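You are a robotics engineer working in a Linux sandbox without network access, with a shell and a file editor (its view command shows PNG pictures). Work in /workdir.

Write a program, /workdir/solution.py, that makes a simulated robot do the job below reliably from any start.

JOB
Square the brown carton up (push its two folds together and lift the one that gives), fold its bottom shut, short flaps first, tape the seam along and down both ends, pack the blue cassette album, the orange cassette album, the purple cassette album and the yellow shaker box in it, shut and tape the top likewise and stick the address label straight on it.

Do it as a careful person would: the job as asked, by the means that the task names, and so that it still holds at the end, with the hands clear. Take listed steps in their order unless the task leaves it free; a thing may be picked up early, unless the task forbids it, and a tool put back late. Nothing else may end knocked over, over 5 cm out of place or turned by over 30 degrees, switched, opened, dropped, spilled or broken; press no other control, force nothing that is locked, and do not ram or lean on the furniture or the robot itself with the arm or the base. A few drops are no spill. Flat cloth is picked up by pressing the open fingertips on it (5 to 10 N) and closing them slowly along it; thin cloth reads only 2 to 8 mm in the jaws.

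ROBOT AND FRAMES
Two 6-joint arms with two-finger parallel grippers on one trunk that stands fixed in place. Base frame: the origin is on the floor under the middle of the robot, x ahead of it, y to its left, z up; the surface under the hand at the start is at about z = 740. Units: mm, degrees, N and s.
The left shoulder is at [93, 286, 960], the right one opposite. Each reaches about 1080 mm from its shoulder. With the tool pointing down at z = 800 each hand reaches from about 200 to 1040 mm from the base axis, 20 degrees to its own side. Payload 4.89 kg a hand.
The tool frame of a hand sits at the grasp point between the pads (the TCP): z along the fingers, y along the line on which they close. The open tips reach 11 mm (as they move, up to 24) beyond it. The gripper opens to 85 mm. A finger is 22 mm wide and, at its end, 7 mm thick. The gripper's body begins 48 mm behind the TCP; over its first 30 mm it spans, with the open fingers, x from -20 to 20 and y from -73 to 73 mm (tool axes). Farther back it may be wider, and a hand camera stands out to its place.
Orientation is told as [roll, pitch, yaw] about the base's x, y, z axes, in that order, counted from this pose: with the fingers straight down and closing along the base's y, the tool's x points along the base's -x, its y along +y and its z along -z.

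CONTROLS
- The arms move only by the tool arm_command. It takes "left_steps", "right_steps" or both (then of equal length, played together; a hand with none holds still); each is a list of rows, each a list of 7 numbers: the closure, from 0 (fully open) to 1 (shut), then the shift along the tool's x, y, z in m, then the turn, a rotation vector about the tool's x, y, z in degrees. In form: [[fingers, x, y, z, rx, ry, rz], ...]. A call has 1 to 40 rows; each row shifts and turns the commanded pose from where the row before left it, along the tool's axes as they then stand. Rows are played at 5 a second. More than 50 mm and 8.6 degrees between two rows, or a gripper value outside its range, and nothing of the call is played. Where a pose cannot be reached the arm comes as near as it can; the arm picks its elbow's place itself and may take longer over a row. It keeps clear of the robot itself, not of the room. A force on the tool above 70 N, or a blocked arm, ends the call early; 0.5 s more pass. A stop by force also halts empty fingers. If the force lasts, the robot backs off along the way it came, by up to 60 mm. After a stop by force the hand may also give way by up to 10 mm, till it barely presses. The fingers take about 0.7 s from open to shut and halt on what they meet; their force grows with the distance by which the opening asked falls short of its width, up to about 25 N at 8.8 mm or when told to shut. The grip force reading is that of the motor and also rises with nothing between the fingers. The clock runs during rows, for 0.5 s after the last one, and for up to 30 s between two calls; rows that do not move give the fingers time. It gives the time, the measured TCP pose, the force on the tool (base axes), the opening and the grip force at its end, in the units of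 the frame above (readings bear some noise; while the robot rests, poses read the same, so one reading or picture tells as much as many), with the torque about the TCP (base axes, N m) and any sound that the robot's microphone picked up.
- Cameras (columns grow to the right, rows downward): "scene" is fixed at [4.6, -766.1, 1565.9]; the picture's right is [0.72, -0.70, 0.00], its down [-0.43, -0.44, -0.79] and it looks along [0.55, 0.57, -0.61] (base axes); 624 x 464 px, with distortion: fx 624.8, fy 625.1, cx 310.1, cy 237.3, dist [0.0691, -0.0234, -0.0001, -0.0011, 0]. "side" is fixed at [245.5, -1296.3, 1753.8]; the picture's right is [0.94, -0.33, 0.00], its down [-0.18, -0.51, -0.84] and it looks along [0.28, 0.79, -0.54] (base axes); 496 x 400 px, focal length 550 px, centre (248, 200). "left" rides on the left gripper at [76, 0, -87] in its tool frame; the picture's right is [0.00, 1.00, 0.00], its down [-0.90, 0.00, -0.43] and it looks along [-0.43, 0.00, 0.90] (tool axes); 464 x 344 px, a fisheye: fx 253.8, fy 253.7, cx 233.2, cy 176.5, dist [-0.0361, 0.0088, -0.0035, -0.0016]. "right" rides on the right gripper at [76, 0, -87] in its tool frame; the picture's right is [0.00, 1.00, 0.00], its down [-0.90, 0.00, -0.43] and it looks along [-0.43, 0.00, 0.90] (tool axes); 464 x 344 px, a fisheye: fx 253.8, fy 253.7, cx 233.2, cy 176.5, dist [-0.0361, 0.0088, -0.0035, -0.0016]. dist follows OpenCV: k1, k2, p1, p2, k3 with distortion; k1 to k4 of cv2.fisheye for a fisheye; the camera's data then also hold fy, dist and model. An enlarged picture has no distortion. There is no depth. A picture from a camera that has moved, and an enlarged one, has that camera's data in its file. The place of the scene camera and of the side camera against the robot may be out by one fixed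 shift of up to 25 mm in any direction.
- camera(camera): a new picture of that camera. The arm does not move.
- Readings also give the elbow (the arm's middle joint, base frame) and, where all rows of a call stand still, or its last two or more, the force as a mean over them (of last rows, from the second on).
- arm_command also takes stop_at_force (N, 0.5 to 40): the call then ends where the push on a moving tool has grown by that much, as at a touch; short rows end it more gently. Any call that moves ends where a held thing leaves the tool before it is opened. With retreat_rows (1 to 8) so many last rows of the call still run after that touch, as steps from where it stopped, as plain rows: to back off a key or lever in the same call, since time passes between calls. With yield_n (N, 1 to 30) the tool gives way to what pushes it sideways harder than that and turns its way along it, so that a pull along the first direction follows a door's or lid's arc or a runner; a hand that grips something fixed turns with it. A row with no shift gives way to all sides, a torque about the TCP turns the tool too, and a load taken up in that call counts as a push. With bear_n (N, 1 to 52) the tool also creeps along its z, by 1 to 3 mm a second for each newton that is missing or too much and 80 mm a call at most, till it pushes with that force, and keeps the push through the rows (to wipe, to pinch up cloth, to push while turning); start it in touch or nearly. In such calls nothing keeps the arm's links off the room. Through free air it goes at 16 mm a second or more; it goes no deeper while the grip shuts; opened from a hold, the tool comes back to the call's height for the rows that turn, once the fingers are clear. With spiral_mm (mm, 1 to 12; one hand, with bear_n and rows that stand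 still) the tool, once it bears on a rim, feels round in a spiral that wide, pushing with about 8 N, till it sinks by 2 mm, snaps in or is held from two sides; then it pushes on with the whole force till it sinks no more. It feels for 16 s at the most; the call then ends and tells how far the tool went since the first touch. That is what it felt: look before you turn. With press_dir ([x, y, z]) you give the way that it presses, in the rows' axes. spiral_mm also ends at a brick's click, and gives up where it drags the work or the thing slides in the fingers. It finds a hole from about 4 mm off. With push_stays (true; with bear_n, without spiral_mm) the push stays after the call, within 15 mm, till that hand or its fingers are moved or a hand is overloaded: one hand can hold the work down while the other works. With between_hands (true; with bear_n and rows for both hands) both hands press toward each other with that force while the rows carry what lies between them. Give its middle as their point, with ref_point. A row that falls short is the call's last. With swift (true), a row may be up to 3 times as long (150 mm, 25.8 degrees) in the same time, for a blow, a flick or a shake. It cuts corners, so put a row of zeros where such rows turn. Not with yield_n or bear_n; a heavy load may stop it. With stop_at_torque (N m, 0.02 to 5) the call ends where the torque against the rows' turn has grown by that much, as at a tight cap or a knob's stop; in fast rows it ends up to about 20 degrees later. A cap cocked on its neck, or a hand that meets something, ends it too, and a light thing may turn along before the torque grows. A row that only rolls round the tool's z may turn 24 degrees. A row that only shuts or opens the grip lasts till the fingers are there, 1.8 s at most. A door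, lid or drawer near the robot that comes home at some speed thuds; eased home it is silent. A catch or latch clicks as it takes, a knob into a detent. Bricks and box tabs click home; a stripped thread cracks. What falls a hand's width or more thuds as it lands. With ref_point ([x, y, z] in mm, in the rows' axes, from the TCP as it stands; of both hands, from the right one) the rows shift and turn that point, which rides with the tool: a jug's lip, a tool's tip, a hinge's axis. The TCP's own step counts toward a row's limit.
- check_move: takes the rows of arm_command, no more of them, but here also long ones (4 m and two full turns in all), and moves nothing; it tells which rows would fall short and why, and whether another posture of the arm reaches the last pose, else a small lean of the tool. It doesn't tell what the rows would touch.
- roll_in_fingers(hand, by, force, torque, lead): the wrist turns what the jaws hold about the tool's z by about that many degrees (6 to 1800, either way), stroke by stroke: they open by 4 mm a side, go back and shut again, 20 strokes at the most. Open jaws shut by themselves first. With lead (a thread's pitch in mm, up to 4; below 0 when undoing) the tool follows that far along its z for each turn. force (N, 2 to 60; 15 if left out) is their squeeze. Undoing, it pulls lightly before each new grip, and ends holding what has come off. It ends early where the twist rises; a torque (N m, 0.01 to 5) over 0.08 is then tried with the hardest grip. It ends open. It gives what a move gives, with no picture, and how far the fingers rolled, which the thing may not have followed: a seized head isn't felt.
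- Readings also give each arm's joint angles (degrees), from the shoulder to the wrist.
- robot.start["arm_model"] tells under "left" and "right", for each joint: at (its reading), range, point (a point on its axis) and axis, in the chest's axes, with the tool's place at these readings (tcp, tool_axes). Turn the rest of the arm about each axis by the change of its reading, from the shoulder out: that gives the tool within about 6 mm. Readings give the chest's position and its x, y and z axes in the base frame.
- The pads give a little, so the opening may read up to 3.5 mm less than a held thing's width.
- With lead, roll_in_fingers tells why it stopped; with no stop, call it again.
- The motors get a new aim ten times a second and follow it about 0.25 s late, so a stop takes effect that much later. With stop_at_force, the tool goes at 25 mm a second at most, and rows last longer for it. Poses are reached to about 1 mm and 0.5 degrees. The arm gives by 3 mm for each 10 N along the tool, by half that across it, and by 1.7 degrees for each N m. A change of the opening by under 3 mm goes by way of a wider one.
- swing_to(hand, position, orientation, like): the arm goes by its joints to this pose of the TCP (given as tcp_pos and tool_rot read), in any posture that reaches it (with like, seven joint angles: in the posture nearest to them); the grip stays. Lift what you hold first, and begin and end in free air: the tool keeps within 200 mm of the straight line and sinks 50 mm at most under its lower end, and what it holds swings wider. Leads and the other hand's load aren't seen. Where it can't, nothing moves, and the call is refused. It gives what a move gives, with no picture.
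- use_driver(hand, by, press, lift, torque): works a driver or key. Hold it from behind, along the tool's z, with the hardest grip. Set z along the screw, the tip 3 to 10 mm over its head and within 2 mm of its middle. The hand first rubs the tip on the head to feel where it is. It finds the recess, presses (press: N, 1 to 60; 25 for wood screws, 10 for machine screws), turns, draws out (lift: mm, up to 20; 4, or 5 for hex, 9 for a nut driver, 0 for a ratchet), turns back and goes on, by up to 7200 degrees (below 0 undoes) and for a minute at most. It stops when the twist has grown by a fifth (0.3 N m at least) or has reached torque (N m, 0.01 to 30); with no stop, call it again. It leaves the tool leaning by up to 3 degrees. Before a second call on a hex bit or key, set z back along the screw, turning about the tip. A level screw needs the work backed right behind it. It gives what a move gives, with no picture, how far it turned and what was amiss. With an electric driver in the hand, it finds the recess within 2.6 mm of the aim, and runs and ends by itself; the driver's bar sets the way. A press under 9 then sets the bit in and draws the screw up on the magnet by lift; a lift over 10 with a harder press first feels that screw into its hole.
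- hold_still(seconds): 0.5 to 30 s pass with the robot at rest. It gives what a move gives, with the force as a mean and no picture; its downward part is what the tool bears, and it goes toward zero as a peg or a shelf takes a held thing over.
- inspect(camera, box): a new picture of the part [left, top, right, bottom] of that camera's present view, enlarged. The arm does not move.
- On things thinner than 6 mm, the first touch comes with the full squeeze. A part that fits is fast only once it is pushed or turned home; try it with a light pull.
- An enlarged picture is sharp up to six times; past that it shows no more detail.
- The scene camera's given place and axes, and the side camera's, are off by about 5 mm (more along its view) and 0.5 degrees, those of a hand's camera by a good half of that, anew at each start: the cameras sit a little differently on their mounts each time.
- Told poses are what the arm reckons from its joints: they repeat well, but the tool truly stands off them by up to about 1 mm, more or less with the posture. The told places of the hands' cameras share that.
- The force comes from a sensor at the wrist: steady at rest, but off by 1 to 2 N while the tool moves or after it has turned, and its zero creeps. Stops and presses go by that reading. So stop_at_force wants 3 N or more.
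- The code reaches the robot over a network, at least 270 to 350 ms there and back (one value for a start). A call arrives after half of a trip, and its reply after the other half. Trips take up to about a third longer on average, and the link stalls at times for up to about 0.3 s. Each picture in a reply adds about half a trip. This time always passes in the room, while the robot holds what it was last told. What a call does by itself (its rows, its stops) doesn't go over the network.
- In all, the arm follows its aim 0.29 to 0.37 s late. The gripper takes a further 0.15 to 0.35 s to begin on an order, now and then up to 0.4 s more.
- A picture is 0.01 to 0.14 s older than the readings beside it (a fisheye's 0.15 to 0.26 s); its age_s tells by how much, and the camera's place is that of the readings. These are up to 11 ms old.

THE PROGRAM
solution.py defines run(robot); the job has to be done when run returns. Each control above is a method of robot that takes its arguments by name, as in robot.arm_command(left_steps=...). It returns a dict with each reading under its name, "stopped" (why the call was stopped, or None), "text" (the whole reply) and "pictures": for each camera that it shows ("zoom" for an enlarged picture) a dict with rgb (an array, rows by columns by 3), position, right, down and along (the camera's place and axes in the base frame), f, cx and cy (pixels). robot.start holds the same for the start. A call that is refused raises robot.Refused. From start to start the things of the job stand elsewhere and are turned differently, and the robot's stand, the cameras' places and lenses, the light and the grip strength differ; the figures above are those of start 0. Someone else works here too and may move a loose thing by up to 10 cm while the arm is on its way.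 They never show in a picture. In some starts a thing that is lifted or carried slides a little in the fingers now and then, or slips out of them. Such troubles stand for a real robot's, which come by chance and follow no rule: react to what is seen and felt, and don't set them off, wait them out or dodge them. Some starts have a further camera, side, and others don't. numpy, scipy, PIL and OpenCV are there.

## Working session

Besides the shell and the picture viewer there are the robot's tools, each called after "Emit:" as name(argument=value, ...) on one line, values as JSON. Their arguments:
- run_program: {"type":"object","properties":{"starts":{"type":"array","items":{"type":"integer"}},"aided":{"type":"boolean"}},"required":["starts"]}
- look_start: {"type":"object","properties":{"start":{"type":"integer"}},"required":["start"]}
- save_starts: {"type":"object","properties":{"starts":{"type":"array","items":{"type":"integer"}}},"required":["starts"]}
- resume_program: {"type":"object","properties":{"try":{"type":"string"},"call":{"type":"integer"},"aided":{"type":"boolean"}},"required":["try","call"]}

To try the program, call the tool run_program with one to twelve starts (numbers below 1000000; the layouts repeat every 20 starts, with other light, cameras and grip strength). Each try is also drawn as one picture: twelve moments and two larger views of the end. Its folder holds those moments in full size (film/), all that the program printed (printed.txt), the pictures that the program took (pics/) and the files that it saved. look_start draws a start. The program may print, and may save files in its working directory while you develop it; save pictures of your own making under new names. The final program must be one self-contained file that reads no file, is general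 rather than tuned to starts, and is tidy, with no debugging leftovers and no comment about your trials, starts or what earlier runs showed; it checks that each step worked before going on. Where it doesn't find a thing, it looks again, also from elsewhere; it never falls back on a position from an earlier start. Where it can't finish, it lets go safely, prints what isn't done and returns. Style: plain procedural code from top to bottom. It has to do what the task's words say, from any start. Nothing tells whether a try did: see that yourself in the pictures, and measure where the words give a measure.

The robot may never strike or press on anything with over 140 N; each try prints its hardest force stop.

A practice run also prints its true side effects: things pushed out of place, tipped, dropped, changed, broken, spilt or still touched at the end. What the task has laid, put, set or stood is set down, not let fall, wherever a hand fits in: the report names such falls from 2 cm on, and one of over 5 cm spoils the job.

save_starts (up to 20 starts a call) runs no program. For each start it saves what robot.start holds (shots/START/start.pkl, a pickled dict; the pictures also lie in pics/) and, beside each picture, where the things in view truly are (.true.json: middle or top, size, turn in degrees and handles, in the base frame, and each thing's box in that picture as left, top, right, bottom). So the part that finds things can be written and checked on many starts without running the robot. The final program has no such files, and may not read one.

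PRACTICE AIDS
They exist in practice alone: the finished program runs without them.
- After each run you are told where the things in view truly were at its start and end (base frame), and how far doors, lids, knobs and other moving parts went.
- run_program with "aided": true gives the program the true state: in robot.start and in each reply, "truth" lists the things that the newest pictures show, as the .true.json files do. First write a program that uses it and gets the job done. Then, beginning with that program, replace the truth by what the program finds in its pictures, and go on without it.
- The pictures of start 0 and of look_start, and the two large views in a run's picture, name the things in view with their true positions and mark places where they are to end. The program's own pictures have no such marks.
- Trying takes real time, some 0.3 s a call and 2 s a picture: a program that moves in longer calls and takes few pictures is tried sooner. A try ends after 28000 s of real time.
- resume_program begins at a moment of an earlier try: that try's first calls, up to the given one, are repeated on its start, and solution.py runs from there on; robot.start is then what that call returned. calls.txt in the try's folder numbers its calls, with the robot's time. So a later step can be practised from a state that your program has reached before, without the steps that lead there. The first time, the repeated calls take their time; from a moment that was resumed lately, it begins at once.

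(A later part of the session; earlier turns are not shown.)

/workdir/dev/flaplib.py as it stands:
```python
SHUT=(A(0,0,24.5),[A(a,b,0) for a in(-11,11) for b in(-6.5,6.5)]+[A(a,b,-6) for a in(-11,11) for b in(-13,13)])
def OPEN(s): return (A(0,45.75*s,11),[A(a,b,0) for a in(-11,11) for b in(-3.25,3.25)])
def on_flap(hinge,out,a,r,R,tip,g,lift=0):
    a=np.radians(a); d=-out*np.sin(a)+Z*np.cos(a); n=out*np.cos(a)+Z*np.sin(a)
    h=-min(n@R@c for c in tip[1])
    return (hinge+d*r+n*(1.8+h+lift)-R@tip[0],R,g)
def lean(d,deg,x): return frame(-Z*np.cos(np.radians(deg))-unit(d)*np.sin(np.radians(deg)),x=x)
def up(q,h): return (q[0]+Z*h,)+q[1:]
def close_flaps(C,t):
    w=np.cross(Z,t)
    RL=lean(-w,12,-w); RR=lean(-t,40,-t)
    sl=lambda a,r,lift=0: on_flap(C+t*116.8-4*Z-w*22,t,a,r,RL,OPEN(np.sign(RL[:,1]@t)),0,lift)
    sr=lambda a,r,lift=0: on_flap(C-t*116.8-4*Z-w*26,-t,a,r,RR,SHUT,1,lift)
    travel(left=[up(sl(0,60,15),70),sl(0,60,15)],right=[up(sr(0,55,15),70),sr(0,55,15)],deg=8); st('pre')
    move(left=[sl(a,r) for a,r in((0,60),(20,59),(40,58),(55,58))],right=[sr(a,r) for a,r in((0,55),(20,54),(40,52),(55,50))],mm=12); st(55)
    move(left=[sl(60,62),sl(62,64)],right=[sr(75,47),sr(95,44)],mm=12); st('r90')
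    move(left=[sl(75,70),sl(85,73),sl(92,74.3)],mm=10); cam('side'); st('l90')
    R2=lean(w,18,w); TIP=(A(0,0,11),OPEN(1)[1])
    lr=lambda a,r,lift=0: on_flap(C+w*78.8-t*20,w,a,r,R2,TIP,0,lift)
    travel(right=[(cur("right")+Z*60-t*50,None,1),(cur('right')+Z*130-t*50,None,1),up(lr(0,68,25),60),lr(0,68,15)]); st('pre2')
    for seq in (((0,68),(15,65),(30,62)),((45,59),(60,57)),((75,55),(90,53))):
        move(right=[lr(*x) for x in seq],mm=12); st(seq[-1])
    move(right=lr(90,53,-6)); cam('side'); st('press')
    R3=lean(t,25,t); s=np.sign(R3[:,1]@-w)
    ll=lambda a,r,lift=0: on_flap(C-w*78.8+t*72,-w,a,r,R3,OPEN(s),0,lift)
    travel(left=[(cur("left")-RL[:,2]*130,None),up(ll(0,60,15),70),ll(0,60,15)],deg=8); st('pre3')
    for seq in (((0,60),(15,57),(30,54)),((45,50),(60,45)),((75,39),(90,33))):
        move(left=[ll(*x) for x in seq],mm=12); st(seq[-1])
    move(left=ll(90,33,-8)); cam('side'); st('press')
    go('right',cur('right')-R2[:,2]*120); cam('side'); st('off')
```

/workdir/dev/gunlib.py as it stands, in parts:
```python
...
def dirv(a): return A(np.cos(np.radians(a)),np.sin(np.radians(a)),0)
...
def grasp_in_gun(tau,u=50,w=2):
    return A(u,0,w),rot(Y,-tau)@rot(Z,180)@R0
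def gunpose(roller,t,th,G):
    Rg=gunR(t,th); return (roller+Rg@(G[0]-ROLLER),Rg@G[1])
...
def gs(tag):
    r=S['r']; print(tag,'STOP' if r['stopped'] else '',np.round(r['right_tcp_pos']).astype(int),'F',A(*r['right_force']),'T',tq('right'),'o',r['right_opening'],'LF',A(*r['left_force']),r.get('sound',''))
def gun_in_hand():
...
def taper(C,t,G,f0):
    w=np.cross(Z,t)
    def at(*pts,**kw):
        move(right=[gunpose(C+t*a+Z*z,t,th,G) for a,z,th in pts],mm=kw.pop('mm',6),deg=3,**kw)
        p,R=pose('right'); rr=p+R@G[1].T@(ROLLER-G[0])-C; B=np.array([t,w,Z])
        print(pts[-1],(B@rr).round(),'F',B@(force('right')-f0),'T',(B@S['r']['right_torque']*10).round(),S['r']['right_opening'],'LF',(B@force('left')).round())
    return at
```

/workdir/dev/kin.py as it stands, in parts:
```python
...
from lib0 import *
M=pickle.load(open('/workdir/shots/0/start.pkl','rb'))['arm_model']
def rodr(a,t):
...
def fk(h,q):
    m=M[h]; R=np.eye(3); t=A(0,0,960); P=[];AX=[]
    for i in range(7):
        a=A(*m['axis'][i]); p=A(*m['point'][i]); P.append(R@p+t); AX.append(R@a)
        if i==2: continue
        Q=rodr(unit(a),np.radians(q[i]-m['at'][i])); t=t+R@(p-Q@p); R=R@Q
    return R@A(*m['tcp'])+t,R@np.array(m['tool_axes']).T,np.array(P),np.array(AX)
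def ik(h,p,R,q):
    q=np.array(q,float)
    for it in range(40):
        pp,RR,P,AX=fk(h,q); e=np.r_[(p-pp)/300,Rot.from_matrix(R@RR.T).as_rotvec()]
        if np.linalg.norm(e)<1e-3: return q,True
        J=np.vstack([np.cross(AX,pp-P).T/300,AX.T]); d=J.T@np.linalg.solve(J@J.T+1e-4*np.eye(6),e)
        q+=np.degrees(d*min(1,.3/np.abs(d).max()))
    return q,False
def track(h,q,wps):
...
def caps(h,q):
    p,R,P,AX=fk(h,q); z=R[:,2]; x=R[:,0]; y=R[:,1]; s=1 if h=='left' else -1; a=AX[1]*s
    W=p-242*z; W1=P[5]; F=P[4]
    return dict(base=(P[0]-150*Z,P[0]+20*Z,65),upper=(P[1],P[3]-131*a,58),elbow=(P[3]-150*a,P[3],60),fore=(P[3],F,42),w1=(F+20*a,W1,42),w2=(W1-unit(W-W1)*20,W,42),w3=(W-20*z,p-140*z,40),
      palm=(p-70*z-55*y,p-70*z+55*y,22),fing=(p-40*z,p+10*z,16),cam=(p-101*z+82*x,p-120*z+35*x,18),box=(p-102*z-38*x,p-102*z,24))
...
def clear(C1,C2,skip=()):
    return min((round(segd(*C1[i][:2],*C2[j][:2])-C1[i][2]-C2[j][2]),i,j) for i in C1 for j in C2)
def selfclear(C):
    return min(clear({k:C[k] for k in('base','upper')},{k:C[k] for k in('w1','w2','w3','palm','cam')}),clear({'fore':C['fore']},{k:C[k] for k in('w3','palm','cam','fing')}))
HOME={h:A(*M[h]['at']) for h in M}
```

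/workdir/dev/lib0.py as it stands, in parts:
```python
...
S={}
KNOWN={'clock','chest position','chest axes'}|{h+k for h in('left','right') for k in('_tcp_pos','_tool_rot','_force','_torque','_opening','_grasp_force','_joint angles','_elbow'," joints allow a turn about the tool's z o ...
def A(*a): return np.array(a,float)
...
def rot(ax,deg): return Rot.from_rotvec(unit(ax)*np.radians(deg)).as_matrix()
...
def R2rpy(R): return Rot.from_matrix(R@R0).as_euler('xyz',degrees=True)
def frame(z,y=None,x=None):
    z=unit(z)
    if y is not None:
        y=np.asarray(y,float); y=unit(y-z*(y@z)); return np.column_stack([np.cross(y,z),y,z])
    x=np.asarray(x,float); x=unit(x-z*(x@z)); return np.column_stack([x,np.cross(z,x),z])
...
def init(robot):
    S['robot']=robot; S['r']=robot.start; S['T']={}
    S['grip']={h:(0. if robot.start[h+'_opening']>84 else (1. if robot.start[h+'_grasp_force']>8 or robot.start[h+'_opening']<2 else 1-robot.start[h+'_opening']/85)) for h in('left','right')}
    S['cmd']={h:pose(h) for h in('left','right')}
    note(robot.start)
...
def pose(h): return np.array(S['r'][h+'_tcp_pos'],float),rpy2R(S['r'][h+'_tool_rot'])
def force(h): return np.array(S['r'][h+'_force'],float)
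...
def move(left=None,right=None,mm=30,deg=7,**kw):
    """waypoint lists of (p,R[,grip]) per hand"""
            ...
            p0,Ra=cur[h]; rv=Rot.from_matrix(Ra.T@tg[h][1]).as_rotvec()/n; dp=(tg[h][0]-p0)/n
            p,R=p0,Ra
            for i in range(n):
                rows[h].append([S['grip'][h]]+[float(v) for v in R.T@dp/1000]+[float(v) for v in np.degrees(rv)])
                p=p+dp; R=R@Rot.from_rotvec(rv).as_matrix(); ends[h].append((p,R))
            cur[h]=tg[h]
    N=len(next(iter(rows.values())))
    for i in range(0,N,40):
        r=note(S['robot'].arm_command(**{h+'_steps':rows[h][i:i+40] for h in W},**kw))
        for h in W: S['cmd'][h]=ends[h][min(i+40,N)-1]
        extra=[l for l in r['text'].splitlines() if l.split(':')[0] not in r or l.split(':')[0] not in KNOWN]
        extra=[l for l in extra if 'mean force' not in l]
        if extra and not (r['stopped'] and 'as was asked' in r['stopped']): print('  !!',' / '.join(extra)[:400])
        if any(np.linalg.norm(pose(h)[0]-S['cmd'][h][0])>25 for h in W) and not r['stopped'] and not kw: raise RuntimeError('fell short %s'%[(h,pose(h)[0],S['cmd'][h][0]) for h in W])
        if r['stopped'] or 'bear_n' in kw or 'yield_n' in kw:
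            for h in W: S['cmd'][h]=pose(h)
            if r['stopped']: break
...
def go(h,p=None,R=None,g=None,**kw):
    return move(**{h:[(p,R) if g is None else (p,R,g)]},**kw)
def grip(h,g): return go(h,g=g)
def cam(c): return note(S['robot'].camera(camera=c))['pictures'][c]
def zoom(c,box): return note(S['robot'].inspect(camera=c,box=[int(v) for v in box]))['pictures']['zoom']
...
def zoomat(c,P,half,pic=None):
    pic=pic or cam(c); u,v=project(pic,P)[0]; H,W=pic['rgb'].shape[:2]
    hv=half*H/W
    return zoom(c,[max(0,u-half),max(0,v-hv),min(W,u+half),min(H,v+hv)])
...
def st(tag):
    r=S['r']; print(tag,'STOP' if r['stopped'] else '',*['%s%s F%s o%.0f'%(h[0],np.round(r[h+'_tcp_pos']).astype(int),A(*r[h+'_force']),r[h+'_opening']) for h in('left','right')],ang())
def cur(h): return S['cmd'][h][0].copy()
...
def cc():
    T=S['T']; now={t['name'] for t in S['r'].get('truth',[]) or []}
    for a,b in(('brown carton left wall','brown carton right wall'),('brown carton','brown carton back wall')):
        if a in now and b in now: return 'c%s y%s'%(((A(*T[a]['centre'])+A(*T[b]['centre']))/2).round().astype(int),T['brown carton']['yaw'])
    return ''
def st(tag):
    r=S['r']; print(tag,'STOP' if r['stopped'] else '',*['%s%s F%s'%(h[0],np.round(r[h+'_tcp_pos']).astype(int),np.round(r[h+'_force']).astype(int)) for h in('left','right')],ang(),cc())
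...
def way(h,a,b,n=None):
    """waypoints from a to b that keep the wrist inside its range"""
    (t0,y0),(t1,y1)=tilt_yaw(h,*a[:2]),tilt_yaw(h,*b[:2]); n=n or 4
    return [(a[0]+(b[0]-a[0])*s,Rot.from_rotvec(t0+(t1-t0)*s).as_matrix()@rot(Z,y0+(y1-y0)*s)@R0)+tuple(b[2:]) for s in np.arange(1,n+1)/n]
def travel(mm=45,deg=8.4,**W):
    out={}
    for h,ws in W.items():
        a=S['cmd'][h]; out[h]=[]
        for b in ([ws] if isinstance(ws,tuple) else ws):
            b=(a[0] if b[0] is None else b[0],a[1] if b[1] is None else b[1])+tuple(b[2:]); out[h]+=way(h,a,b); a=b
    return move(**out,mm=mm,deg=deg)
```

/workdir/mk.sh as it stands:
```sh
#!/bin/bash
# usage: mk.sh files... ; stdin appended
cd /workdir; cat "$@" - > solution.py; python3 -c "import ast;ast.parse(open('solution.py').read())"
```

Emit:
resume_program(try="022_start9", call=125, aided=true)

```text
start 9: the program crashed; ended at 280 s after 11 calls; force stops 0; side effects: to gun is still touched; to carton back bottom is still touched; picture: runs/023_start9/film.png
truly, at the start (base frame, mm): brown carton middle [561.0, 154.0, 742.0], turned -88.0 degrees; blue cassette album middle [673.0, 403.0, 780.0], turned -78.0 degrees; brown carton inside top [519.0, 152.0, 821.0], turned -88.0 degrees; orange cassette album middle [745.0, 420.0, 780.0], turned -76.0 degrees; purple cassette album middle [817.0, 438.0, 780.0], turned -74.0 degrees; yellow shaker box middle [600.0, 375.0, 778.0], turned -72.0 degrees; address label middle [469.0, -247.0, 819.0], turned -95.0 degrees; brown carton back wall middle [568.0, -1.0, 751.0], turned to 178.0 degrees (shut 90.0, open 0.0); brown carton right wall middle [569.0, -39.0, 744.0], turned to 2.0 degrees (shut 90.0, open 0.0);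 brown carton back bottom flap middle [480.0, -5.0, 751.0], turned to 0.0 degrees (shut 90.0, open 0.0); brown carton right bottom flap middle [486.0, -42.0, 744.0], turned to -0.0 degrees (shut 90.0, open 0.0); brown carton back top flap middle [655.0, 3.0, 751.0], turned to 0.0 degrees (shut 90.0, open 0.0); brown carton right top flap middle [653.0, -35.0, 744.0], turned to -0.0 degrees (shut 90.0, open 0.0); order tray middle [712.0, 412.0, 746.0], turned -76.0 degrees; label feeder middle [495.0, -249.0, 781.0], turned -95.0 degrees; red patch plug middle [788.0, 579.0, 751.0], turned -90.0 degrees
truly, at the end (base frame, mm): brown carton middle [541.0, -24.0, 866.0], turned -44.0 degrees; blue cassette album middle [673.0, 403.0, 780.0], turned -78.0 degrees; brown carton inside top [597.0, 33.0, 908.0], turned -44.0 degrees; orange cassette album middle [745.0, 420.0, 780.0], turned -76.0 degrees; purple cassette album middle [817.0, 438.0, 780.0], turned -74.0 degrees; yellow shaker box middle [600.0, 375.0, 778.0], turned -72.0 degrees; address label middle [469.0, -247.0, 819.0], turned -95.0 degrees; brown carton back bottom flap middle [629.0, 57.0, 914.0], turned to 90.1 degrees (shut 90.0, open 0.0); brown carton back wall middle [656.0, 86.0, 866.0], turned to 92.5 degrees (shut 90.0, open 0.0); red tape gun middle [484.0, 139.0, 1064.0], turned -47.0 degrees; brown carton right bottom flap middle [656.0, -22.0, 911.0], turned to 89.8 degrees (shut 90.0, open 0.0); brown carton left bottom flap middle [542.0, 83.0, 911.0], turned to 89.8 degrees (shut 90.0, open 0.0); brown carton front bottom flap middle [569.0, 4.0, 915.0], turned to 90.0 degrees (shut 90.0, open 0.0); brown carton right wall middle [683.0, -50.0, 866.0], turned to 87.5 degrees (shut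 90.0, open 0.0); brown carton left wall middle [515.0, 112.0, 866.0], turned to 87.5 degrees (shut 90.0, open 0.0); brown carton back top flap middle [654.0, 83.0, 779.0], turned to 4.6 degrees (shut 90.0, open 0.0)
truly, parts that move: brown carton back wall turns from 90 (shut) to 0 (open) degrees: 178 at the start, 92.5 to 178 on the way, 92.5 at the end; brown carton right wall turns from 90 (shut) to 0 (open) degrees: 2 at the start, 2 to 87.5 on the way, 87.5 at the end; brown carton back bottom flap turns from 90 (shut) to 0 (open) degrees: 0 at the start, 0 to 90.1 on the way, 90.1 at the end; brown carton right bottom flap turns from 90 (shut) to 0 (open) degrees: -0 at the start, -0 to 89.8 on the way, 89.8 at the end; brown carton back top flap turns from 90 (shut) to 0 (open) degrees: 0 at the start, 0 to 4.6 on the way, 4.6 at the end; brown carton right top flap turns from 90 (shut) to 0 (open) degrees: -0 at the start, -0 to -0 on the way, -0 at the end; brown carton left bottom flap turns from 90 (shut) to 0 (open) degrees: 89.7 at the start, 89.7 to 89.8 on the way, 89.8 at the end; brown carton left wall turns from 90 (shut) to 0 (open) degrees: 87.5 at the start, 87.5 to 87.5 on the way, 87.5 at the end
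  !! heard: rip
(-40, 9, 110) [-38.   1.  11.] F [-0.1  0.5  5.9] T [ 2. -3. -1.] 22.0 LF [-1.  2. 11.]
off  l[644 192 986] F[-2 -2 -3] r[ 699  -66 1093] F[-2  1  5] bb=90 bt=4 bw=92 fb=90 lb=90 lw=88 rb=90 rw=88 c[598  30 866] y-44.0
side  l[646  79 930] F[-6  0 16] r[ 699  -66 1093] F[-2  1  4] bb=90 bt=4 bw=92 fb=90 lb=90 lw=88 rb=90 rw=88 c[599  30 866] y-44.0
  !! heard: rip, rip
(20, 9, 90) [19. -1. 10.] F [-0.6 -0.2  9.3] T [-1.  0. -2.] 22.0 LF [ 3.  4. 16.]
  !! heard: rip, rip
(70, 9, 65) [66.  1.  9.] F [-0.7  0.6  8. ] T [ 1.  5. -2.] 22.0 LF [ 4.  4. 15.]
  !! right hand out of reach, approached as far as the arm can: row 11 (row 11: the arm would meet the other arm; short by 9.0 mm and 2.0 degrees) / heard: rip
Traceback (most recent call last):
  File "solution.py", line 200, in run
    at((20,9,90),mm=10); cam('left'); at((70,9,65),mm=10); at((116,8,42),mm=10); cam('left')
                                                           ~~^^^^^^^^^^^^^^^^^^
  File "solution.py", line 157, in at
    move(right=[gunpose(C+t*a+Z*z,t,th,G) for a,z,th in pts],mm=kw.pop('mm',6),deg=3,**kw)
    ~~~~^^^^^^^^^^^^^^^^^^^^^^^^^^^^^^^^^^^^^^^^^^^^^^^^^^^^^^^^^^^^^^^^^^^^^^^^^^^^^^^^^^
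  File "solution.py", line 64, in move
    if any(np.linalg.norm(pose(h)[0]-S['cmd'][h][0])>25 for h in W) and not r['stopped'] and not kw: raise RuntimeError('fell short %s'%[(h,pose(h)[0],S['cmd'][h][0]) for h in W])
                                                                                                     ^^^^^^^^^^^^^^^^^^^^^^^^^^^^^^^^^^^^^^^^^^^^^^^^^^^^^^^^^^^^^^^^^^^^^^^^^^^^^^
RuntimeError: fell short [('right', array([ 452.8,  172.1, 1085.2]), array([ 431.6,  192.5, 1078.5]))]
```

```bash
cd /workdir; cat > /tmp/k.py <<'E'
import sys; sys.path.insert(0,'/workdir/dev')
from kin import *
exec(open('/workdir/dev/gunlib.py').read()); exec(open('/workdir/dev/flaplib.py').read())
G=grasp_in_gun(42.5,45.5,-.6)
def sol(h,q):
    w=way(h,fk(h,HOME[h])[:2],q[:2]); o=track(h,HOME[h],w); return o[-1]
t=dirv(136); C=A(599,30,917); w=np.cross(Z,t)
RS=lean(-w,30,-w); qs=on_flap(C-w*78.8-Z*3,-w,90,17,RS,(A(0,0,11),OPEN(1)[1]),0,0)
ql=sol('left',qs)[0]
for a,th in((70,65),(93,53.5),(98,51),(102,49),(116,42)):
    q=gunpose(C+t*a+Z*9,t,th,G); qr=sol('right',q)[0]; print(q[0],clear(caps('left',ql),caps('right',qr)))
for cx,cy in((600,30),(600,-60),(540,30),(660,100)):
 for psi in (25,35,45,60):
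  t=dirv(180-psi); w=np.cross(Z,t); row=[]
  for z in (917,843):
    C=A(cx,cy,z)
    QR=[sol('right',gunpose(C+t*a+Z*dz,t,th,G)) for a,dz,th in((-127,-50,110),(0,10,90),(116,9,42),(127,-60,40))]
    CR=[caps('right',q[0]) for q in QR]; best=[]
    for ta in(-60,0):
      for tl,k in((30,0),(50,0),(40,-.6),(55,-.5),(30,-1)):
        RS=lean(-w+k*t,tl,-w); RS=frame(RS[:,2],y=np.cross(Z,RS[:,2])*np.sign(np.cross(Z,RS[:,2])@RS[:,1]))
        q,ok=sol('left',(C-w*60+t*ta+Z*15,RS))
        if ok: cl=caps('left',q); best.append((min(clear(cl,c)[0] for c in CR[1:]),ta,tl,k))
    row.append((all(q[1] for q in QR),min(selfclear(c)[0] for c in CR),int(min(min(c[i][0]-c[2] for k,c in cc.items() if k in('w1','w2') for i in(0,1)) for cc in CR)),sorted(best)[::-1][:2]))
  print(cx,cy,psi,row)
E
python3 /tmp/k.py
```

```text
[ 514.5  112.4 1113.2] (80, 'w2', 'fing')
[ 471.8  153.6 1099.8] (50, 'elbow', 'w2')
[ 462.9  162.3 1096. ] (44, 'elbow', 'w2')
[ 455.8  169.2 1092.7] (40, 'upper', 'w2')
[ 431.6  192.5 1079.5] (8, 'upper', 'w2')
600 30 25 [(True, 53, 112, [(99, 0, 50, 0), (92, -60, 50, 0)]), (True, 53, 112, [(99, 0, 50, 0), (97, -60, 50, 0)])]
600 30 35 [(True, 31, 117, [(69, 0, 50, 0), (66, 0, 30, 0)]), (True, 31, 117, [(80, 0, 50, 0), (66, 0, 30, 0)])]
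600 30 45 [(True, 15, 133, [(1, 0, 30, 0), (-1, 0, 50, 0)]), (True, 15, 133, [(12, 0, 30, 0), (10, 0, 50, 0)])]
600 30 60 [(True, 7, 173, [(-70, 0, 30, 0), (-74, 0, 40, -0.6)]), (True, 7, 173, [(-49, 0, 30, 0), (-63, -60, 30, 0)])]
600 -60 25 [(True, 66, 107, [(99, 0, 55, -0.5), (99, 0, 50, 0)]), (True, 61, 107, [(108, -60, 55, -0.5), (99, 0, 55, -0.5)])]
600 -60 35 [(True, 40, 114, [(99, 0, 50, 0), (71, -60, 50, 0)]), (True, 40, 114, [(99, 0, 50, 0), (97, -60, 50, 0)])]
600 -60 45 [(True, 21, 130, [(61, 0, 30, 0), (54, 0, 50, 0)]), (True, 21, 130, [(73, 0, 50, 0), (66, 0, 30, 0)])]
600 -60 60 [(True, 7, 170, [(-52, 0, 30, 0), (-55, 0, 50, 0)]), (True, 7, 170, [(-34, 0, 30, 0), (-44, 0, 50, 0)])]
540 30 25 [(True, 41, 56, [(99, 0, 50, 0), (89, -60, 50, 0)]), (True, 41, 56, [(99, 0, 50, 0), (97, -60, 50, 0)])]
540 30 35 [(True, 22, 62, [(66, 0, 30, 0), (62, 0, 50, 0)]), (True, 22, 62, [(74, 0, 50, 0), (66, 0, 30, 0)])]
540 30 45 [(True, 10, 77, [(4, 0, 30, 0), (1, 0, 50, 0)]), (True, 10, 77, [(12, 0, 30, 0), (11, 0, 50, 0)])]
540 30 60 [(True, 10, 117, [(-57, -60, 55, -0.5), (-76, 0, 30, 0)]), (True, 10, 117, [(-63, 0, 30, 0), (-65, 0, 30, -1)])]
660 100 25 [(True, 55, 171, [(84, 0, 50, 0), (66, 0, 30, 0)]), (True, 55, 171, [(99, 0, 50, 0), (71, -60, 50, 0)])]
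660 100 35 [(True, 33, 176, [(22, 0, 50, 0), (22, 0, 30, 0)]), (True, 33, 176, [(33, 0, 30, 0), (32, 0, 50, 0)])]
660 100 45 [(True, 17, 191, [(-49, 0, 30, 0), (-51, 0, 50, 0)]), (True, 17, 191, [(-34, 0, 30, 0), (-44, 0, 50, 0)])]
660 100 60 [(True, 7, 232, [(-46, 0, 30, 0), (-74, -60, 30, 0)]), (True, 7, 232, [(-13, 0, 30, 0), (-31, -60, 30, 0)])]
```

```bash
cd /workdir
cat >> dev/gunlib.py <<'E'
def carton_truth(tguess):
    for c in('side','scene','right','left'):
        try: cam(c)
        except Exception: continue
        now={t['name'] for t in S['r']['truth']}; T=S['T']
        for a,b in(('brown carton left wall','brown carton right wall'),('brown carton','brown carton back wall')):
            if a in now and b in now and 'brown carton' in now:
                t=dirv(T['brown carton']['yaw']); return (A(*T[a]['centre'])+A(*T[b]['centre']))/2+48*Z,t*np.sign(t@tguess)
def G_truth():
    cam('right'); g=S['T']['red tape gun']; p,R=pose('right'); h=R.T@(A(*g['handles'][0])-p); c=R.T@(A(*g['centre'])-p); d=c-h
    tau=np.arctan2(d[2],d[0]); u=-h@A(np.cos(tau),0,np.sin(tau)); w=-h@A(np.sin(tau),0,-np.cos(tau)); print('G',np.degrees(tau).round(1),u.round(1),w.round(1))
    return grasp_in_gun(np.degrees(tau),u,w)
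def pick_gun(H,yaw,tau=30,u=50,w=2):
    Rg=rot(Z,yaw); G=grasp_in_gun(tau,u,w)
    p=H+Rg@G[0]; R=Rg@G[1]
    travel(right=[(A(560,-300,1080),None),(p+Z*200,R,.35),(p,R,.35)])
    grip('right',1); go('right',p+Z*60,mm=10); go('right',p+Z*280,mm=25)
E
./mk.sh dev/lib0.py dev/gunlib.py dev/flaplib.py <<'E'
def run(robot):
    init(robot); global st; st0=st; st=lambda tag:None
    def W(C,t,g):
        return {h:[(C+t*115*s,frame(-Z,y=t),g)] for h,s in(('left',1),('right',-1))}
    move(**W(A(558,67,1060),Y,.6)); move(**W(A(558,67,985),Y,.6)); move(**W(A(558,67,985),Y,1))
    move(**W(A(558,67,1010),Y,1))
    for k in (15,30,45,62): move(**W(A(558,67,1010)+A(2,-47,0)*k/62,rot(Z,k)@Y,1))
    t=rot(Z,62)@Y
    move(**W(A(560,20,985),t,1),mm=10)
    move(**W(A(560,20,985),t,.6)); move(**W(A(560,20,1060),t,.6))
    C,t=carton_truth(t); st0('down')
    close_flaps(C,t); st0('closed')
    C,t=carton_truth(t); C[2]=917; w=np.cross(Z,t)
    pick_gun(A(440,-400,773),-5)
    travel(right=[gunpose(C-t*150+Z*60,t,95,grasp_in_gun(42,46,0))],mm=30,deg=7); G=G_truth()
    move(right=gunpose(C-t*145-Z*50,t,95,G))
    at=taper(C,t,G,force('right'))
    at((-127,-50,95)); at((-121,-50,95)); at((-121,-30,95)); at((-122,-8,95))
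    at((-122,2,95),(-120,7,95),(-116,9,95)); at((-40,9,95),mm=10)
    RS=lean(-w,45,-w); side=lambda lift: on_flap(C-w*78.8-Z*3,-w,90,24,RS,(A(0,0,11),OPEN(1)[1]),0,lift)
    travel(left=[(cur('left')+Z*30+t*60,None),(side(60)[0]-w*60+t*80,RS),side(15)]); move(left=side(-3),mm=5); st0('side')
    at((20,9,85),(70,9,62),(116,8,40),mm=10); cam('left')
    def pics(): zoomat('side',C+t*125,70)
    at((122,7,38),(125,3,38),(124,-5,38)); pics()
    at((124,-30,38)); at((124,-60,38)); pics()
    for th in(46,54,60,66):
        at((124,-60,th)); pics()
    st0('')
E
```

```text
(no output)
```

Emit:
resume_program(try="012_start9", call=48, aided=true)

```text
start 9: the program crashed; ended at 160 s after 13 calls; force stops 0; side effects: none; picture: runs/024_start9/film.png
truly, at the start (base frame, mm): brown carton middle [561.0, 154.0, 742.0], turned -88.0 degrees; blue cassette album middle [673.0, 403.0, 780.0], turned -78.0 degrees; brown carton inside top [519.0, 152.0, 821.0], turned -88.0 degrees; orange cassette album middle [745.0, 420.0, 780.0], turned -76.0 degrees; purple cassette album middle [817.0, 438.0, 780.0], turned -74.0 degrees; yellow shaker box middle [600.0, 375.0, 778.0], turned -72.0 degrees; address label middle [469.0, -247.0, 819.0], turned -95.0 degrees; brown carton back wall middle [568.0, -1.0, 751.0], turned to 178.0 degrees (shut 90.0, open 0.0); brown carton right wall middle [569.0, -39.0, 744.0], turned to 2.0 degrees (shut 90.0, open 0.0); brown carton back bottom flap middle [480.0, -5.0, 751.0], turned to 0.0 degrees (shut 90.0, open 0.0); brown carton right bottom flap middle [486.0, -42.0, 744.0], turned to -0.0 degrees (shut 90.0, open 0.0); brown carton back top flap middle [655.0, 3.0, 751.0], turned to 0.0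 degrees (shut 90.0, open 0.0); brown carton right top flap middle [653.0, -35.0, 744.0], turned to -0.0 degrees (shut 90.0, open 0.0); order tray middle [712.0, 412.0, 746.0], turned -76.0 degrees; label feeder middle [495.0, -249.0, 781.0], turned -95.0 degrees; red patch plug middle [788.0, 579.0, 751.0], turned -90.0 degrees
truly, at the end (base frame, mm): brown carton middle [524.0, -53.0, 866.0], turned -26.0 degrees; blue cassette album middle [673.0, 403.0, 780.0], turned -78.0 degrees; brown carton inside top [559.0, 18.0, 909.0], turned -26.0 degrees; orange cassette album middle [745.0, 420.0, 780.0], turned -76.0 degrees; purple cassette album middle [817.0, 438.0, 780.0], turned -74.0 degrees; yellow shaker box middle [600.0, 375.0, 778.0], turned -72.0 degrees; address label middle [469.0, -247.0, 819.0], turned -95.0 degrees; brown carton left bottom flap middle [457.0, 69.0, 950.0], turned to 0.5 degrees (shut 90.0, open 0.0); brown carton right bottom flap middle [665.0, -35.0, 950.0], turned to 1.1 degrees (shut 90.0, open 0.0); brown carton back bottom flap middle [599.0, 88.0, 954.0], turned to -1.4 degrees (shut 90.0, open 0.0); brown carton front bottom flap middle [524.0, -54.0, 954.0], turned to -1.4 degrees (shut 90.0, open 0.0); brown carton left wall middle [457.0, 69.0, 866.0], turned to 88.5 degrees (shut 90.0, open 0.0); brown carton right wall middle [666.0, -35.0, 866.0], turned to 88.5 degrees (shut 90.0, open 0.0); brown carton back wall middle [598.0, 87.0, 866.0], turned to 91.5 degrees (shut 90.0, open 0.0); brown carton left top flap middle [457.0, 69.0, 783.0], turned to 0.0 degrees (shut 90.0, open 0.0); brown carton right top flap middle [666.0, -35.0, 783.0], turned to 0.0 degrees (shut 90.0, open 0.0)
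truly, parts that move: brown carton back wall turns from 90 (shut) to 0 (open) degrees: 178 at the start, 90.9 to 178 on the way, 91.5 at the end; brown carton right wall turns from 90 (shut) to 0 (open) degrees: 2 at the start, 2 to 89.1 on the way, 88.5 at the end; brown carton back bottom flap turns from 90 (shut) to 0 (open) degrees: 0 at the start, -1.5 to 0 on the way, -1.4 at the end; brown carton right bottom flap turns from 90 (shut) to 0 (open) degrees: -0 at the start, -0 to 1.1 on the way, 1.1 at the end; brown carton back top flap turns from 90 (shut) to 0 (open) degrees: 0 at the start, 0 to 0 on the way, 0 at the end; brown carton right top flap turns from 90 (shut) to 0 (open) degrees: -0 at the start, -0 to -0 on the way, 0 at the end; brown carton left bottom flap turns from 90 (shut) to 0 (open) degrees: 0.6 at the start, 0.5 to 1.5 on the way, 0.5 at the end; brown carton front bottom flap turns from 90 (shut) to 0 (open) degrees: -1.4 at the start, -1.4 to -1.4 on the way, -1.4 at the end
down  l[ 459   74 1059] F[ 0 -1  1] r[ 662  -33 1060] F[ 0  0 -1] bb=-1 bw=92 fb=-1 lb=0 lt=0 lw=88 rb=1 rt=0 rw=88 c[562  17 866] y-26.0
  !! right hand out of reach, approached as far as the arm can: row 23 (row 23: joint 3 at its end (1 is at the shoulder); short by 4.0 mm and 4.0 degrees)
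Traceback (most recent call last):
  File "solution.py", line 219, in run
    close_flaps(C,t); st0('closed')
    ~~~~~~~~~~~^^^^^
  File "solution.py", line 191, in close_flaps
    travel(left=[up(sl(0,60,15),70),sl(0,60,15)],right=[up(sr(0,55,15),70),sr(0,55,15)],deg=8); st('pre')
    ~~~~~~^^^^^^^^^^^^^^^^^^^^^^^^^^^^^^^^^^^^^^^^^^^^^^^^^^^^^^^^^^^^^^^^^^^^^^^^^^^^^^^^^^^^
  File "solution.py", line 128, in travel
    return move(**out,mm=mm,deg=deg)
  File "solution.py", line 64, in move
    if any(np.linalg.norm(pose(h)[0]-S['cmd'][h][0])>25 for h in W) and not r['stopped'] and not kw: raise RuntimeError('fell short %s'%[(h,pose(h)[0],S['cmd'][h][0]) for h in W])
                                                                                                     ^^^^^^^^^^^^^^^^^^^^^^^^^^^^^^^^^^^^^^^^^^^^^^^^^^^^^^^^^^^^^^^^^^^^^^^^^^^^^^
RuntimeError: fell short [('left', array([ 489.4,   79.2, 1051. ]), array([490.3,  78.8, 980.8])), ('right', array([ 709. ,  -29.3, 1053.8]), array([714.7, -28.8, 983.8]))]
```

```bash
cd /workdir
cat > dev/fake.py <<'E'
"""offline stand-in: kinematics and clearance only"""
import sys; sys.path.insert(0,'/workdir/dev')
import numpy as np, kin, pickle, inspect
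from kin import fk,ik,caps,M,Rot,R2rpy,A,Z
def segs(C,names=None):
    n=names or list(C); return n,np.array([C[k][0] for k in n]),np.array([C[k][1] for k in n]),np.array([C[k][2] for k in n])
def clr(S1,S2):
    n1,a,b,r1=S1; n2,c,d,r2=S2; P=a[:,None]+(b-a)[:,None]*np.linspace(0,1,10)[None,:,None]
    D=P[:,:,None]-c; e=d-c; t=np.clip((D*e).sum(-1)/((e*e).sum(-1)+1e-9),0,1)
    g=np.linalg.norm(D-t[...,None]*e,axis=-1).min(1)-r1[:,None]-r2; i,j=np.unravel_index(g.argmin(),g.shape); return round(g[i,j]),n1[i],n2[j]
ARM=['base','upper','elbow','fore','w1','w2','w3']; HAND=['palm','fing','cam','box']
class Fake:
    class Refused(Exception): pass
    def __init__(s,q=None,boxes=()):
        s.q={h:np.array((q or {}).get(h,M[h]['at']),float) for h in M}; s.cmd={h:fk(h,s.q[h])[:2] for h in M}; s.g={h:0 for h in M}; s.t=0; s.log={}; s.boxes=list(boxes); s.calls=0
        s.start=s.reply()
    def reply(s):
        r={'clock':s.t,'stopped':None,'text':'','pictures':{},'truth':[],'arm_model':M}
        for h in M: r|={h+'_tcp_pos':list(s.cmd[h][0]),h+'_tool_rot':list(R2rpy(s.cmd[h][1])),h+'_force':[0,0,0],h+'_torque':[0,0,0],h+'_opening':85.3*(1-s.g[h]),h+'_grasp_force':0,h+'_joint angles':list(s.q[h])}
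        return r
    def flag(s,kind,val,info=''):
        fr=[f for f in inspect.stack(0)[2:] if f.function not in('arm_command','move','go','travel','grip','<module>','at','play','glide','touch')][0]
        k=(fr.function,fr.lineno,kind)
        if k not in s.log or val<s.log[k][0]: s.log[k]=(val,info)
    def arm_command(s,left_steps=None,right_steps=None,**kw):
        W={h:w for h,w in(('left',left_steps),('right',right_steps)) if w}; n=len(next(iter(W.values()))); s.t+=n*.2+.9; s.calls+=1
        for i in range(n):
            for h,w in W.items():
                r=np.array(w[i]); assert np.linalg.norm(r[1:4])<=.05 and np.linalg.norm(r[4:])<=8.6 and 0<=r[0]<=1,r
                p,R=s.cmd[h]; s.cmd[h]=(p+R@r[1:4]*1000,R@Rot.from_rotvec(np.radians(r[4:])).as_matrix()); s.g[h]=r[0]
                q,ok=ik(h,*s.cmd[h],s.q[h]); rg=np.array(M[h]['range']); m=np.minimum(q-rg[:,0],rg[:,1]-q); m[2]=99; m[3]=min(q[3]-12,rg[3,1]-q[3])
                if not ok: s.flag(h+' unreachable',-1,s.cmd[h][0].round()); continue
                if m.min()<0: s.flag(h+' joint %d'%(m.argmin()+1),round(m.min()),s.cmd[h][0].round())
                if np.abs(q-s.q[h]).max()>30: s.flag(h+' jump',-round(np.abs(q-s.q[h]).max()),q.round())
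                s.q[h]=q
            if i%2 and i<n-1: continue
            C={h:caps(h,s.q[h]) for h in M}
            c=clr(segs(C['left'],ARM),segs(C['right'],ARM))
            if c[0]<48: s.flag('arms',c[0],c[1:])
            c=clr(segs(C['left']),segs(C['right']))
            if c[0]<8: s.flag('hands',c[0],c[1:])
            for h in W:
                c=min(clr(segs(C[h],['base','upper']),segs(C[h],['w1','w2','w3','palm','cam'])),clr(segs(C[h],['fore']),segs(C[h],['w3','palm','cam','fing'])))
                if c[0]<25: s.flag(h+' self',c[0],c[1:])
                nm,a,b,r=segs(C[h],['fore','w1','w2','w3','palm','cam','box']); P=a[:,None]+(b-a)[:,None]*np.linspace(0,1,8)[None,:,None]
                for name,cen,Rb,half in s.boxes+[('table',A(1100,0,700),np.eye(3),A(800,2000,40))]:
                    g=np.linalg.norm(np.maximum(np.abs((P-cen)@Rb)-half,0),axis=-1).min(1)-r
                    if g.min()<8: s.flag(h+' hits '+name,round(g.min()),nm[g.argmin()])
        return s.reply()
    def hold_still(s,seconds): s.t+=seconds; return s.reply()
    def camera(s,camera): r=s.reply(); r['pictures']={camera:None}; return r
    def report(s):
        for k,v in s.log.items(): print('  FLAG',*k,*v)
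        print('  time %.0f calls %d'%(s.t,s.calls))
E
python3 - <<'E'
import re
s=open('/workdir/dev/flaplib.py').read()
s=s[:s.index('def close_flaps')]+'''def close_flaps(C,t):
    w=np.cross(Z,t); BOTH=(A(0,0,11),OPEN(1)[1])
    RR=lean(w,15,w); RL=lean(t,40,t)
    far=lambda a,r,lift=0: on_flap(C-t*116.8-4*Z+w*22,-t,a,r,RR,OPEN(np.sign(RR[:,1]@-t)),0,lift)
    near=lambda a,r,lift=0: on_flap(C+t*116.8-4*Z+w*26,t,a,r,RL,SHUT,1,lift)
    travel(right=[up(far(0,60,15),50),far(0,60,15)],left=[up(near(0,55,15),50),near(0,55,15)],deg=8); st('pre')
    move(right=[far(a,r) for a,r in((0,60),(20,59),(40,58),(55,58),(60,62),(62,64),(75,70),(85,73),(92,74.3))],left=[near(a,r) for a,r in((0,55),(20,54),(40,52),(55,50),(75,47),(95,44))],mm=12); st('short')
    R2=lean(t-.6*w,30,t)
    first=lambda a,r,lift=0: on_flap(C-w*78.8+t*15,-w,a,r,R2,SHUT,1,lift)
    R2=lean(-w,25,-w)
    first=lambda a,r,lift=0: on_flap(C-w*78.8,-w,a,r,R2,BOTH,0,lift)
    travel(left=[(cur('left')+Z*60+t*50,None,1),(cur('left')+Z*120+t*70-w*110,lean(t-w,30,t-w),1),up(first(0,68,25),40),first(0,68,15)]); st('pre2')
    move(left=[first(*x) for x in((0,68),(15,65),(30,62),(45,59),(60,57),(75,55),(90,53),(90,53,-6))],mm=12); st('first')
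    R3=lean(w,25,w)
    second=lambda a,r,lift=0: on_flap(C+w*78.8-t*40,w,a,r,R3,BOTH,0,lift)
    travel(right=[(cur('right')-RR[:,2]*115,None),up(second(0,68,20),40),second(0,68,15)]); st('pre3')
    move(right=[second(*x) for x in((0,68),(15,65),(30,62),(45,59),(60,56),(75,53),(90,50),(90,50,-6))],mm=12); st('second')
    R4=lean(t,25,t)
    hold=lambda lift: on_flap(C+t*72,t,90,0,R4,BOTH,0,lift)
    travel(left=[(cur('left')+Z*75-w*25,None),(hold(75)[0]-w*40+t*20,R4,0),hold(60)]); move(left=hold(-7),mm=12); st('hold')
    go('right',cur('right')-R3[:,2]*120); st('off')
'''
s=s.replace("""    R2=lean(t-.6*w,30,t)
    first=lambda a,r,lift=0: on_flap(C-w*78.8+t*15,-w,a,r,R2,SHUT,1,lift)
""","")
open('/workdir/dev/flaplib.py','w').write(s)
E
./mk.sh dev/lib0.py dev/gunlib.py dev/flaplib.py <<'E'
def run(robot):
    init(robot); global st; st0=st; st=lambda tag:(cam('side'),st0(tag)) if tag[:3]!='pre' else 0
    C,t=carton_truth(dirv(152)); st0('down')
    close_flaps(C,t)
    C,t=carton_truth(t); C[2]+=3; w=np.cross(Z,t)
    pick_gun(A(440,-400,773),-5)
    travel(right=[gunpose(C-t*150+Z*60,t,95,grasp_in_gun(42,46,0))],mm=30,deg=7); G=G_truth()
    move(right=gunpose(C-t*145-Z*50,t,95,G))
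    at=taper(C,t,G,force('right'))
    at((-127,-50,95)); at((-121,-50,95)); at((-121,-30,95)); at((-122,-8,95))
    at((-122,2,95),(-120,7,95),(-116,9,95)); at((-40,9,95),mm=10)
    RS=lean(-w,45,-w); side=lambda lift: on_flap(C-w*78.8-Z*3,-w,90,24,RS,(A(0,0,11),OPEN(1)[1]),0,lift)
    travel(left=[(cur('left')+Z*30+t*60,None),(side(60)[0]-w*60+t*80,RS),side(15)]); move(left=side(-3),mm=5); st0('side')
    at((20,9,85),(70,9,62),(116,8,40),mm=10); cam('left')
    def pics(): zoomat('side',C+t*125,70)
    at((122,7,38),(125,3,38),(124,-5,38)); pics()
    at((124,-30,38)); at((124,-60,38)); pics()
    for th in(46,54,60,66):
        at((124,-60,th)); pics()
    st0(''); st=st0
E
cat > /tmp/f.py <<'E'
import sys; sys.path[:0]=['/workdir/dev','/workdir']
import solution as s, fake, io, contextlib
from solution import *
for C in (A(562,17,914),A(540,-60,840),A(670,90,914)):
    s.carton_truth=lambda t,C=C:(C.copy(),t); s.G_truth=lambda:grasp_in_gun(42,46,0); s.zoomat=lambda *a:0
    r=fake.Fake()
    with contextlib.redirect_stdout(io.StringIO()): s.run(r)
    print(C); r.report()
E
time python3 /tmp/f.py; sed -n '58,61p' runs/024_start9/calls.txt
```

```text
[562.  17. 914.]
  FLAG close_flaps 196 hands 6 ('box', 'box')
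  time 98 calls 32
[540. -60. 840.]
  FLAG close_flaps 196 hands 6 ('box', 'box')
  time 98 calls 32
[670.  90. 914.]
  FLAG close_flaps 196 hands 6 ('box', 'box')
  time 98 calls 32
58 152.3 s arm_command
59 153.9 s arm_command
60 154.3 s camera
61 160.1 s arm_command
real	0m2.239s
user	0m1.992s
sys	0m0.144s
```

```bash
cd /workdir; sed -n 196p solution.py | cut -c1-60; sed -i 's/R2=lean(-w,25,-w)/R2=lean(-w,32,-w)/' dev/flaplib.py solution.py; python3 /tmp/f.py
```

```text
    move(left=[first(*x) for x in((0,68),(15,65),(30,62),(45
[562.  17. 914.]
  time 98 calls 32
[540. -60. 840.]
  time 98 calls 32
[670.  90. 914.]
  time 97 calls 32
```

Emit:
resume_program(try="024_start9", call=60, aided=true)

```text
start 9: the program ran to its end; ended at 270 s after 53 calls; force stops 0; side effects: to gun is still touched; to carton back bottom is still touched; picture: runs/025_start9/film.png
truly, at the start (base frame, mm): brown carton middle [561.0, 154.0, 742.0], turned -88.0 degrees; blue cassette album middle [673.0, 403.0, 780.0], turned -78.0 degrees; brown carton inside top [519.0, 152.0, 821.0], turned -88.0 degrees; orange cassette album middle [745.0, 420.0, 780.0], turned -76.0 degrees; purple cassette album middle [817.0, 438.0, 780.0], turned -74.0 degrees; yellow shaker box middle [600.0, 375.0, 778.0], turned -72.0 degrees; address label middle [469.0, -247.0, 819.0], turned -95.0 degrees; brown carton back wall middle [568.0, -1.0, 751.0], turned to 178.0 degrees (shut 90.0, open 0.0); brown carton right wall middle [569.0, -39.0, 744.0], turned to 2.0 degrees (shut 90.0, open 0.0); brown carton back bottom flap middle [480.0, -5.0, 751.0], turned to 0.0 degrees (shut 90.0, open 0.0); brown carton right bottom flap middle [486.0, -42.0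, 744.0], turned to -0.0 degrees (shut 90.0, open 0.0); brown carton back top flap middle [655.0, 3.0, 751.0], turned to 0.0 degrees (shut 90.0, open 0.0); brown carton right top flap middle [653.0, -35.0, 744.0], turned to -0.0 degrees (shut 90.0, open 0.0); order tray middle [712.0, 412.0, 746.0], turned -76.0 degrees; label feeder middle [495.0, -249.0, 781.0], turned -95.0 degrees; red patch plug middle [788.0, 579.0, 751.0], turned -90.0 degrees
truly, at the end (base frame, mm): brown carton middle [542.0, -37.0, 866.0], turned -37.0 degrees; blue cassette album middle [673.0, 403.0, 780.0], turned -78.0 degrees; brown carton inside top [590.0, 26.0, 908.0], turned -37.0 degrees; orange cassette album middle [745.0, 420.0, 780.0], turned -76.0 degrees; purple cassette album middle [817.0, 438.0, 780.0], turned -74.0 degrees; yellow shaker box middle [600.0, 375.0, 778.0], turned -72.0 degrees; address label middle [469.0, -247.0, 819.0], turned -95.0 degrees; brown carton back bottom flap middle [615.0, 57.0, 914.0], turned to 90.0 degrees (shut 90.0, open 0.0); brown carton left bottom flap middle [529.0, 73.0, 911.0], turned to 89.7 degrees (shut 90.0, open 0.0); red tape gun middle [433.0, 77.0, 1013.0], turned -26.0 degrees; brown carton front bottom flap middle [566.0, -6.0, 915.0], turned to 89.8 degrees (shut 90.0, open 0.0); brown carton back wall middle [639.0, 88.0, 866.0], turned to 90.5 degrees (shut 90.0, open 0.0); brown carton left wall middle [498.0, 97.0, 866.0], turned to 89.5 degrees (shut 90.0, open 0.0); brown carton right bottom flap middle [652.0, -21.0, 911.0], turned to 89.7 degrees (shut 90.0, open 0.0); brown carton back top flap middle [637.0, 85.0, 779.0], turned to 5.4 degrees (shut 90.0, open 0.0); brown carton right wall middle [683.0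, -45.0, 866.0], turned to 89.5 degrees (shut 90.0, open 0.0)
truly, parts that move: brown carton back wall turns from 90 (shut) to 0 (open) degrees: 178 at the start, 89.2 to 178 on the way, 90.5 at the end; brown carton right wall turns from 90 (shut) to 0 (open) degrees: 2 at the start, 2 to 90.8 on the way, 89.5 at the end; brown carton back bottom flap turns from 90 (shut) to 0 (open) degrees: 0 at the start, -1.5 to 90.3 on the way, 90 at the end; brown carton right bottom flap turns from 90 (shut) to 0 (open) degrees: -0 at the start, -0 to 90.8 on the way, 89.7 at the end; brown carton back top flap turns from 90 (shut) to 0 (open) degrees: 0 at the start, 0 to 5.4 on the way, 5.4 at the end; brown carton right top flap turns from 90 (shut) to 0 (open) degrees: -0 at the start, -0 to -0 on the way, 0 at the end; brown carton left bottom flap turns from 90 (shut) to 0 (open) degrees: 0.6 at the start, 0.5 to 90.8 on the way, 89.7 at the end; brown carton front bottom flap turns from 90 (shut) to 0 (open) degrees: -1.4 at the start, -6.2 to 90.3 on the way, 89.8 at the end
down  l[ 459   73 1060] F[ 0 -1  1] r[ 662  -33 1061] F[0 0 0] bb=-1 bw=92 fb=-1 lb=0 lt=0 lw=88 rb=1 rt=0 rw=88 c[562  17 866] y-26.0
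short  l[470  32 937] F[-4  2  4] r[548  -4 925] F[ 2 -2  5] bb=-1 bw=89 fb=-6 ft=2 lb=91 lt=0 lw=91 rb=90 rw=91 c[557  18 866] y-27.0
first  l[575  45 930] F[-2 -4 10] r[548  -3 925] F[0 2 4] bb=90 bt=1 bw=90 fb=-1 ft=3 lb=91 lw=90 rb=91 rw=90 c[555  16 866] y-26.0
second  l[575  45 930] F[-3 -5 10] r[583 -28 930] F[ 0  4 12] bb=90 bt=1 bw=90 fb=90 ft=3 lb=90 lw=90 rb=90 rw=90 c[555  16 866] y-26.0
hold  l[493  50 930] F[-1 -2 13] r[583 -29 930] F[-2  2 13] bb=88 bw=90 fb=90 ft=3 lb=90 lt=0 lw=90 rb=90 rw=90 c[555  16 866] y-26.0
off  l[493  51 929] F[ 1 -2 13] r[ 560  -75 1033] F[-1  0  0] bb=88 bt=1 bw=90 fb=90 ft=2 lb=90 lt=0 lw=90 rb=90 c[555  16 866] y-26.0
G 34.8 47.3 -1.5
(-127, -50, 95) [-128.    0.  -51.] F [-1.8 -0.2  0. ] T [ 2.  3. -2.] 22.0 LF [-1.  2. 13.]
(-121, -50, 95) [-126.    1.  -50.] F [-3.8  0.2  0. ] T [ 2.  7. -3.] 22.0 LF [-0.  2. 13.]
(-121, -30, 95) [-126.    0.  -31.] F [-3.5 -0.1 -0.6] T [ 2.  8. -3.] 22.0 LF [ 0.  1. 13.]
(-122, -8, 95) [-125.   -0.  -10.] F [-2.6 -0.1 -0.8] T [ 1.  6. -3.] 22.0 LF [ 0.  2. 13.]
(-116, 9, 95) [-117.   -0.    8.] F [-2.3  0.6  0.2] T [ 1.  3. -2.] 22.0 LF [ 0.  1. 13.]
  !! heard: rip, rip
(-40, 9, 95) [-38.   0.  10.] F [-1.7 -0.2  7.4] T [ 2. -1. -2.] 22.0 LF [-0.  2. 12.]
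  !! stopped in row 3 (left hand): the held thing left the tool; the commanded pose is now the measured one
side  l[582  72 931] F[-7 -1  8] r[ 637  -23 1111] F[-2  2  0] bb=90 bt=5 bw=90 fb=90 lb=90 lw=90 rb=90 rw=90 c[590  26 866] y-38.0
  !! heard: snap
(116, 8, 40) [119.   0.  11.] F [ 0.1  0.7 -0.1] T [ 2. -3. -4.] 22.0 LF [5. 3. 8.]
(124, -5, 38) [127.  -0.  -2.] F [0.5 0.7 0.1] T [ 2. -3. -4.] 22.0 LF [5. 4. 8.]
(124, -30, 38) [127.  -0. -27.] F [0.9 1.  0.4] T [ 2. -3. -4.] 22.0 LF [4. 4. 8.]
(124, -60, 38) [128.  -1. -56.] F [0.4 1.  0.3] T [ 2. -3. -4.] 22.0 LF [5. 4. 8.]
(124, -60, 46) [126.  -0. -56.] F [1.2 0.6 0.2] T [ 2. -2. -5.] 22.0 LF [4. 4. 8.]
(124, -60, 54) [127.  -0. -56.] F [ 0.8  0.6 -0.3] T [ 2. -1. -4.] 22.0 LF [4. 4. 8.]
(124, -60, 60) [126.  -0. -56.] F [ 0.3  0.4 -0.1] T [ 2. -1. -4.] 22.0 LF [4. 4. 8.]
(124, -60, 66) [130.  -0. -55.] F [4.6 0.1 2.6] T [ 2. -4. -5.] 22.0 LF [2. 4. 6.]
  l[583  72 931] F[-3 -3  6] r[ 402   92 1049] F[-6  4  0] bb=90 bt=5 bw=90 fb=90 lb=90 lw=90 rb=90 rw=90 c[590  26 866] y-37.0
```

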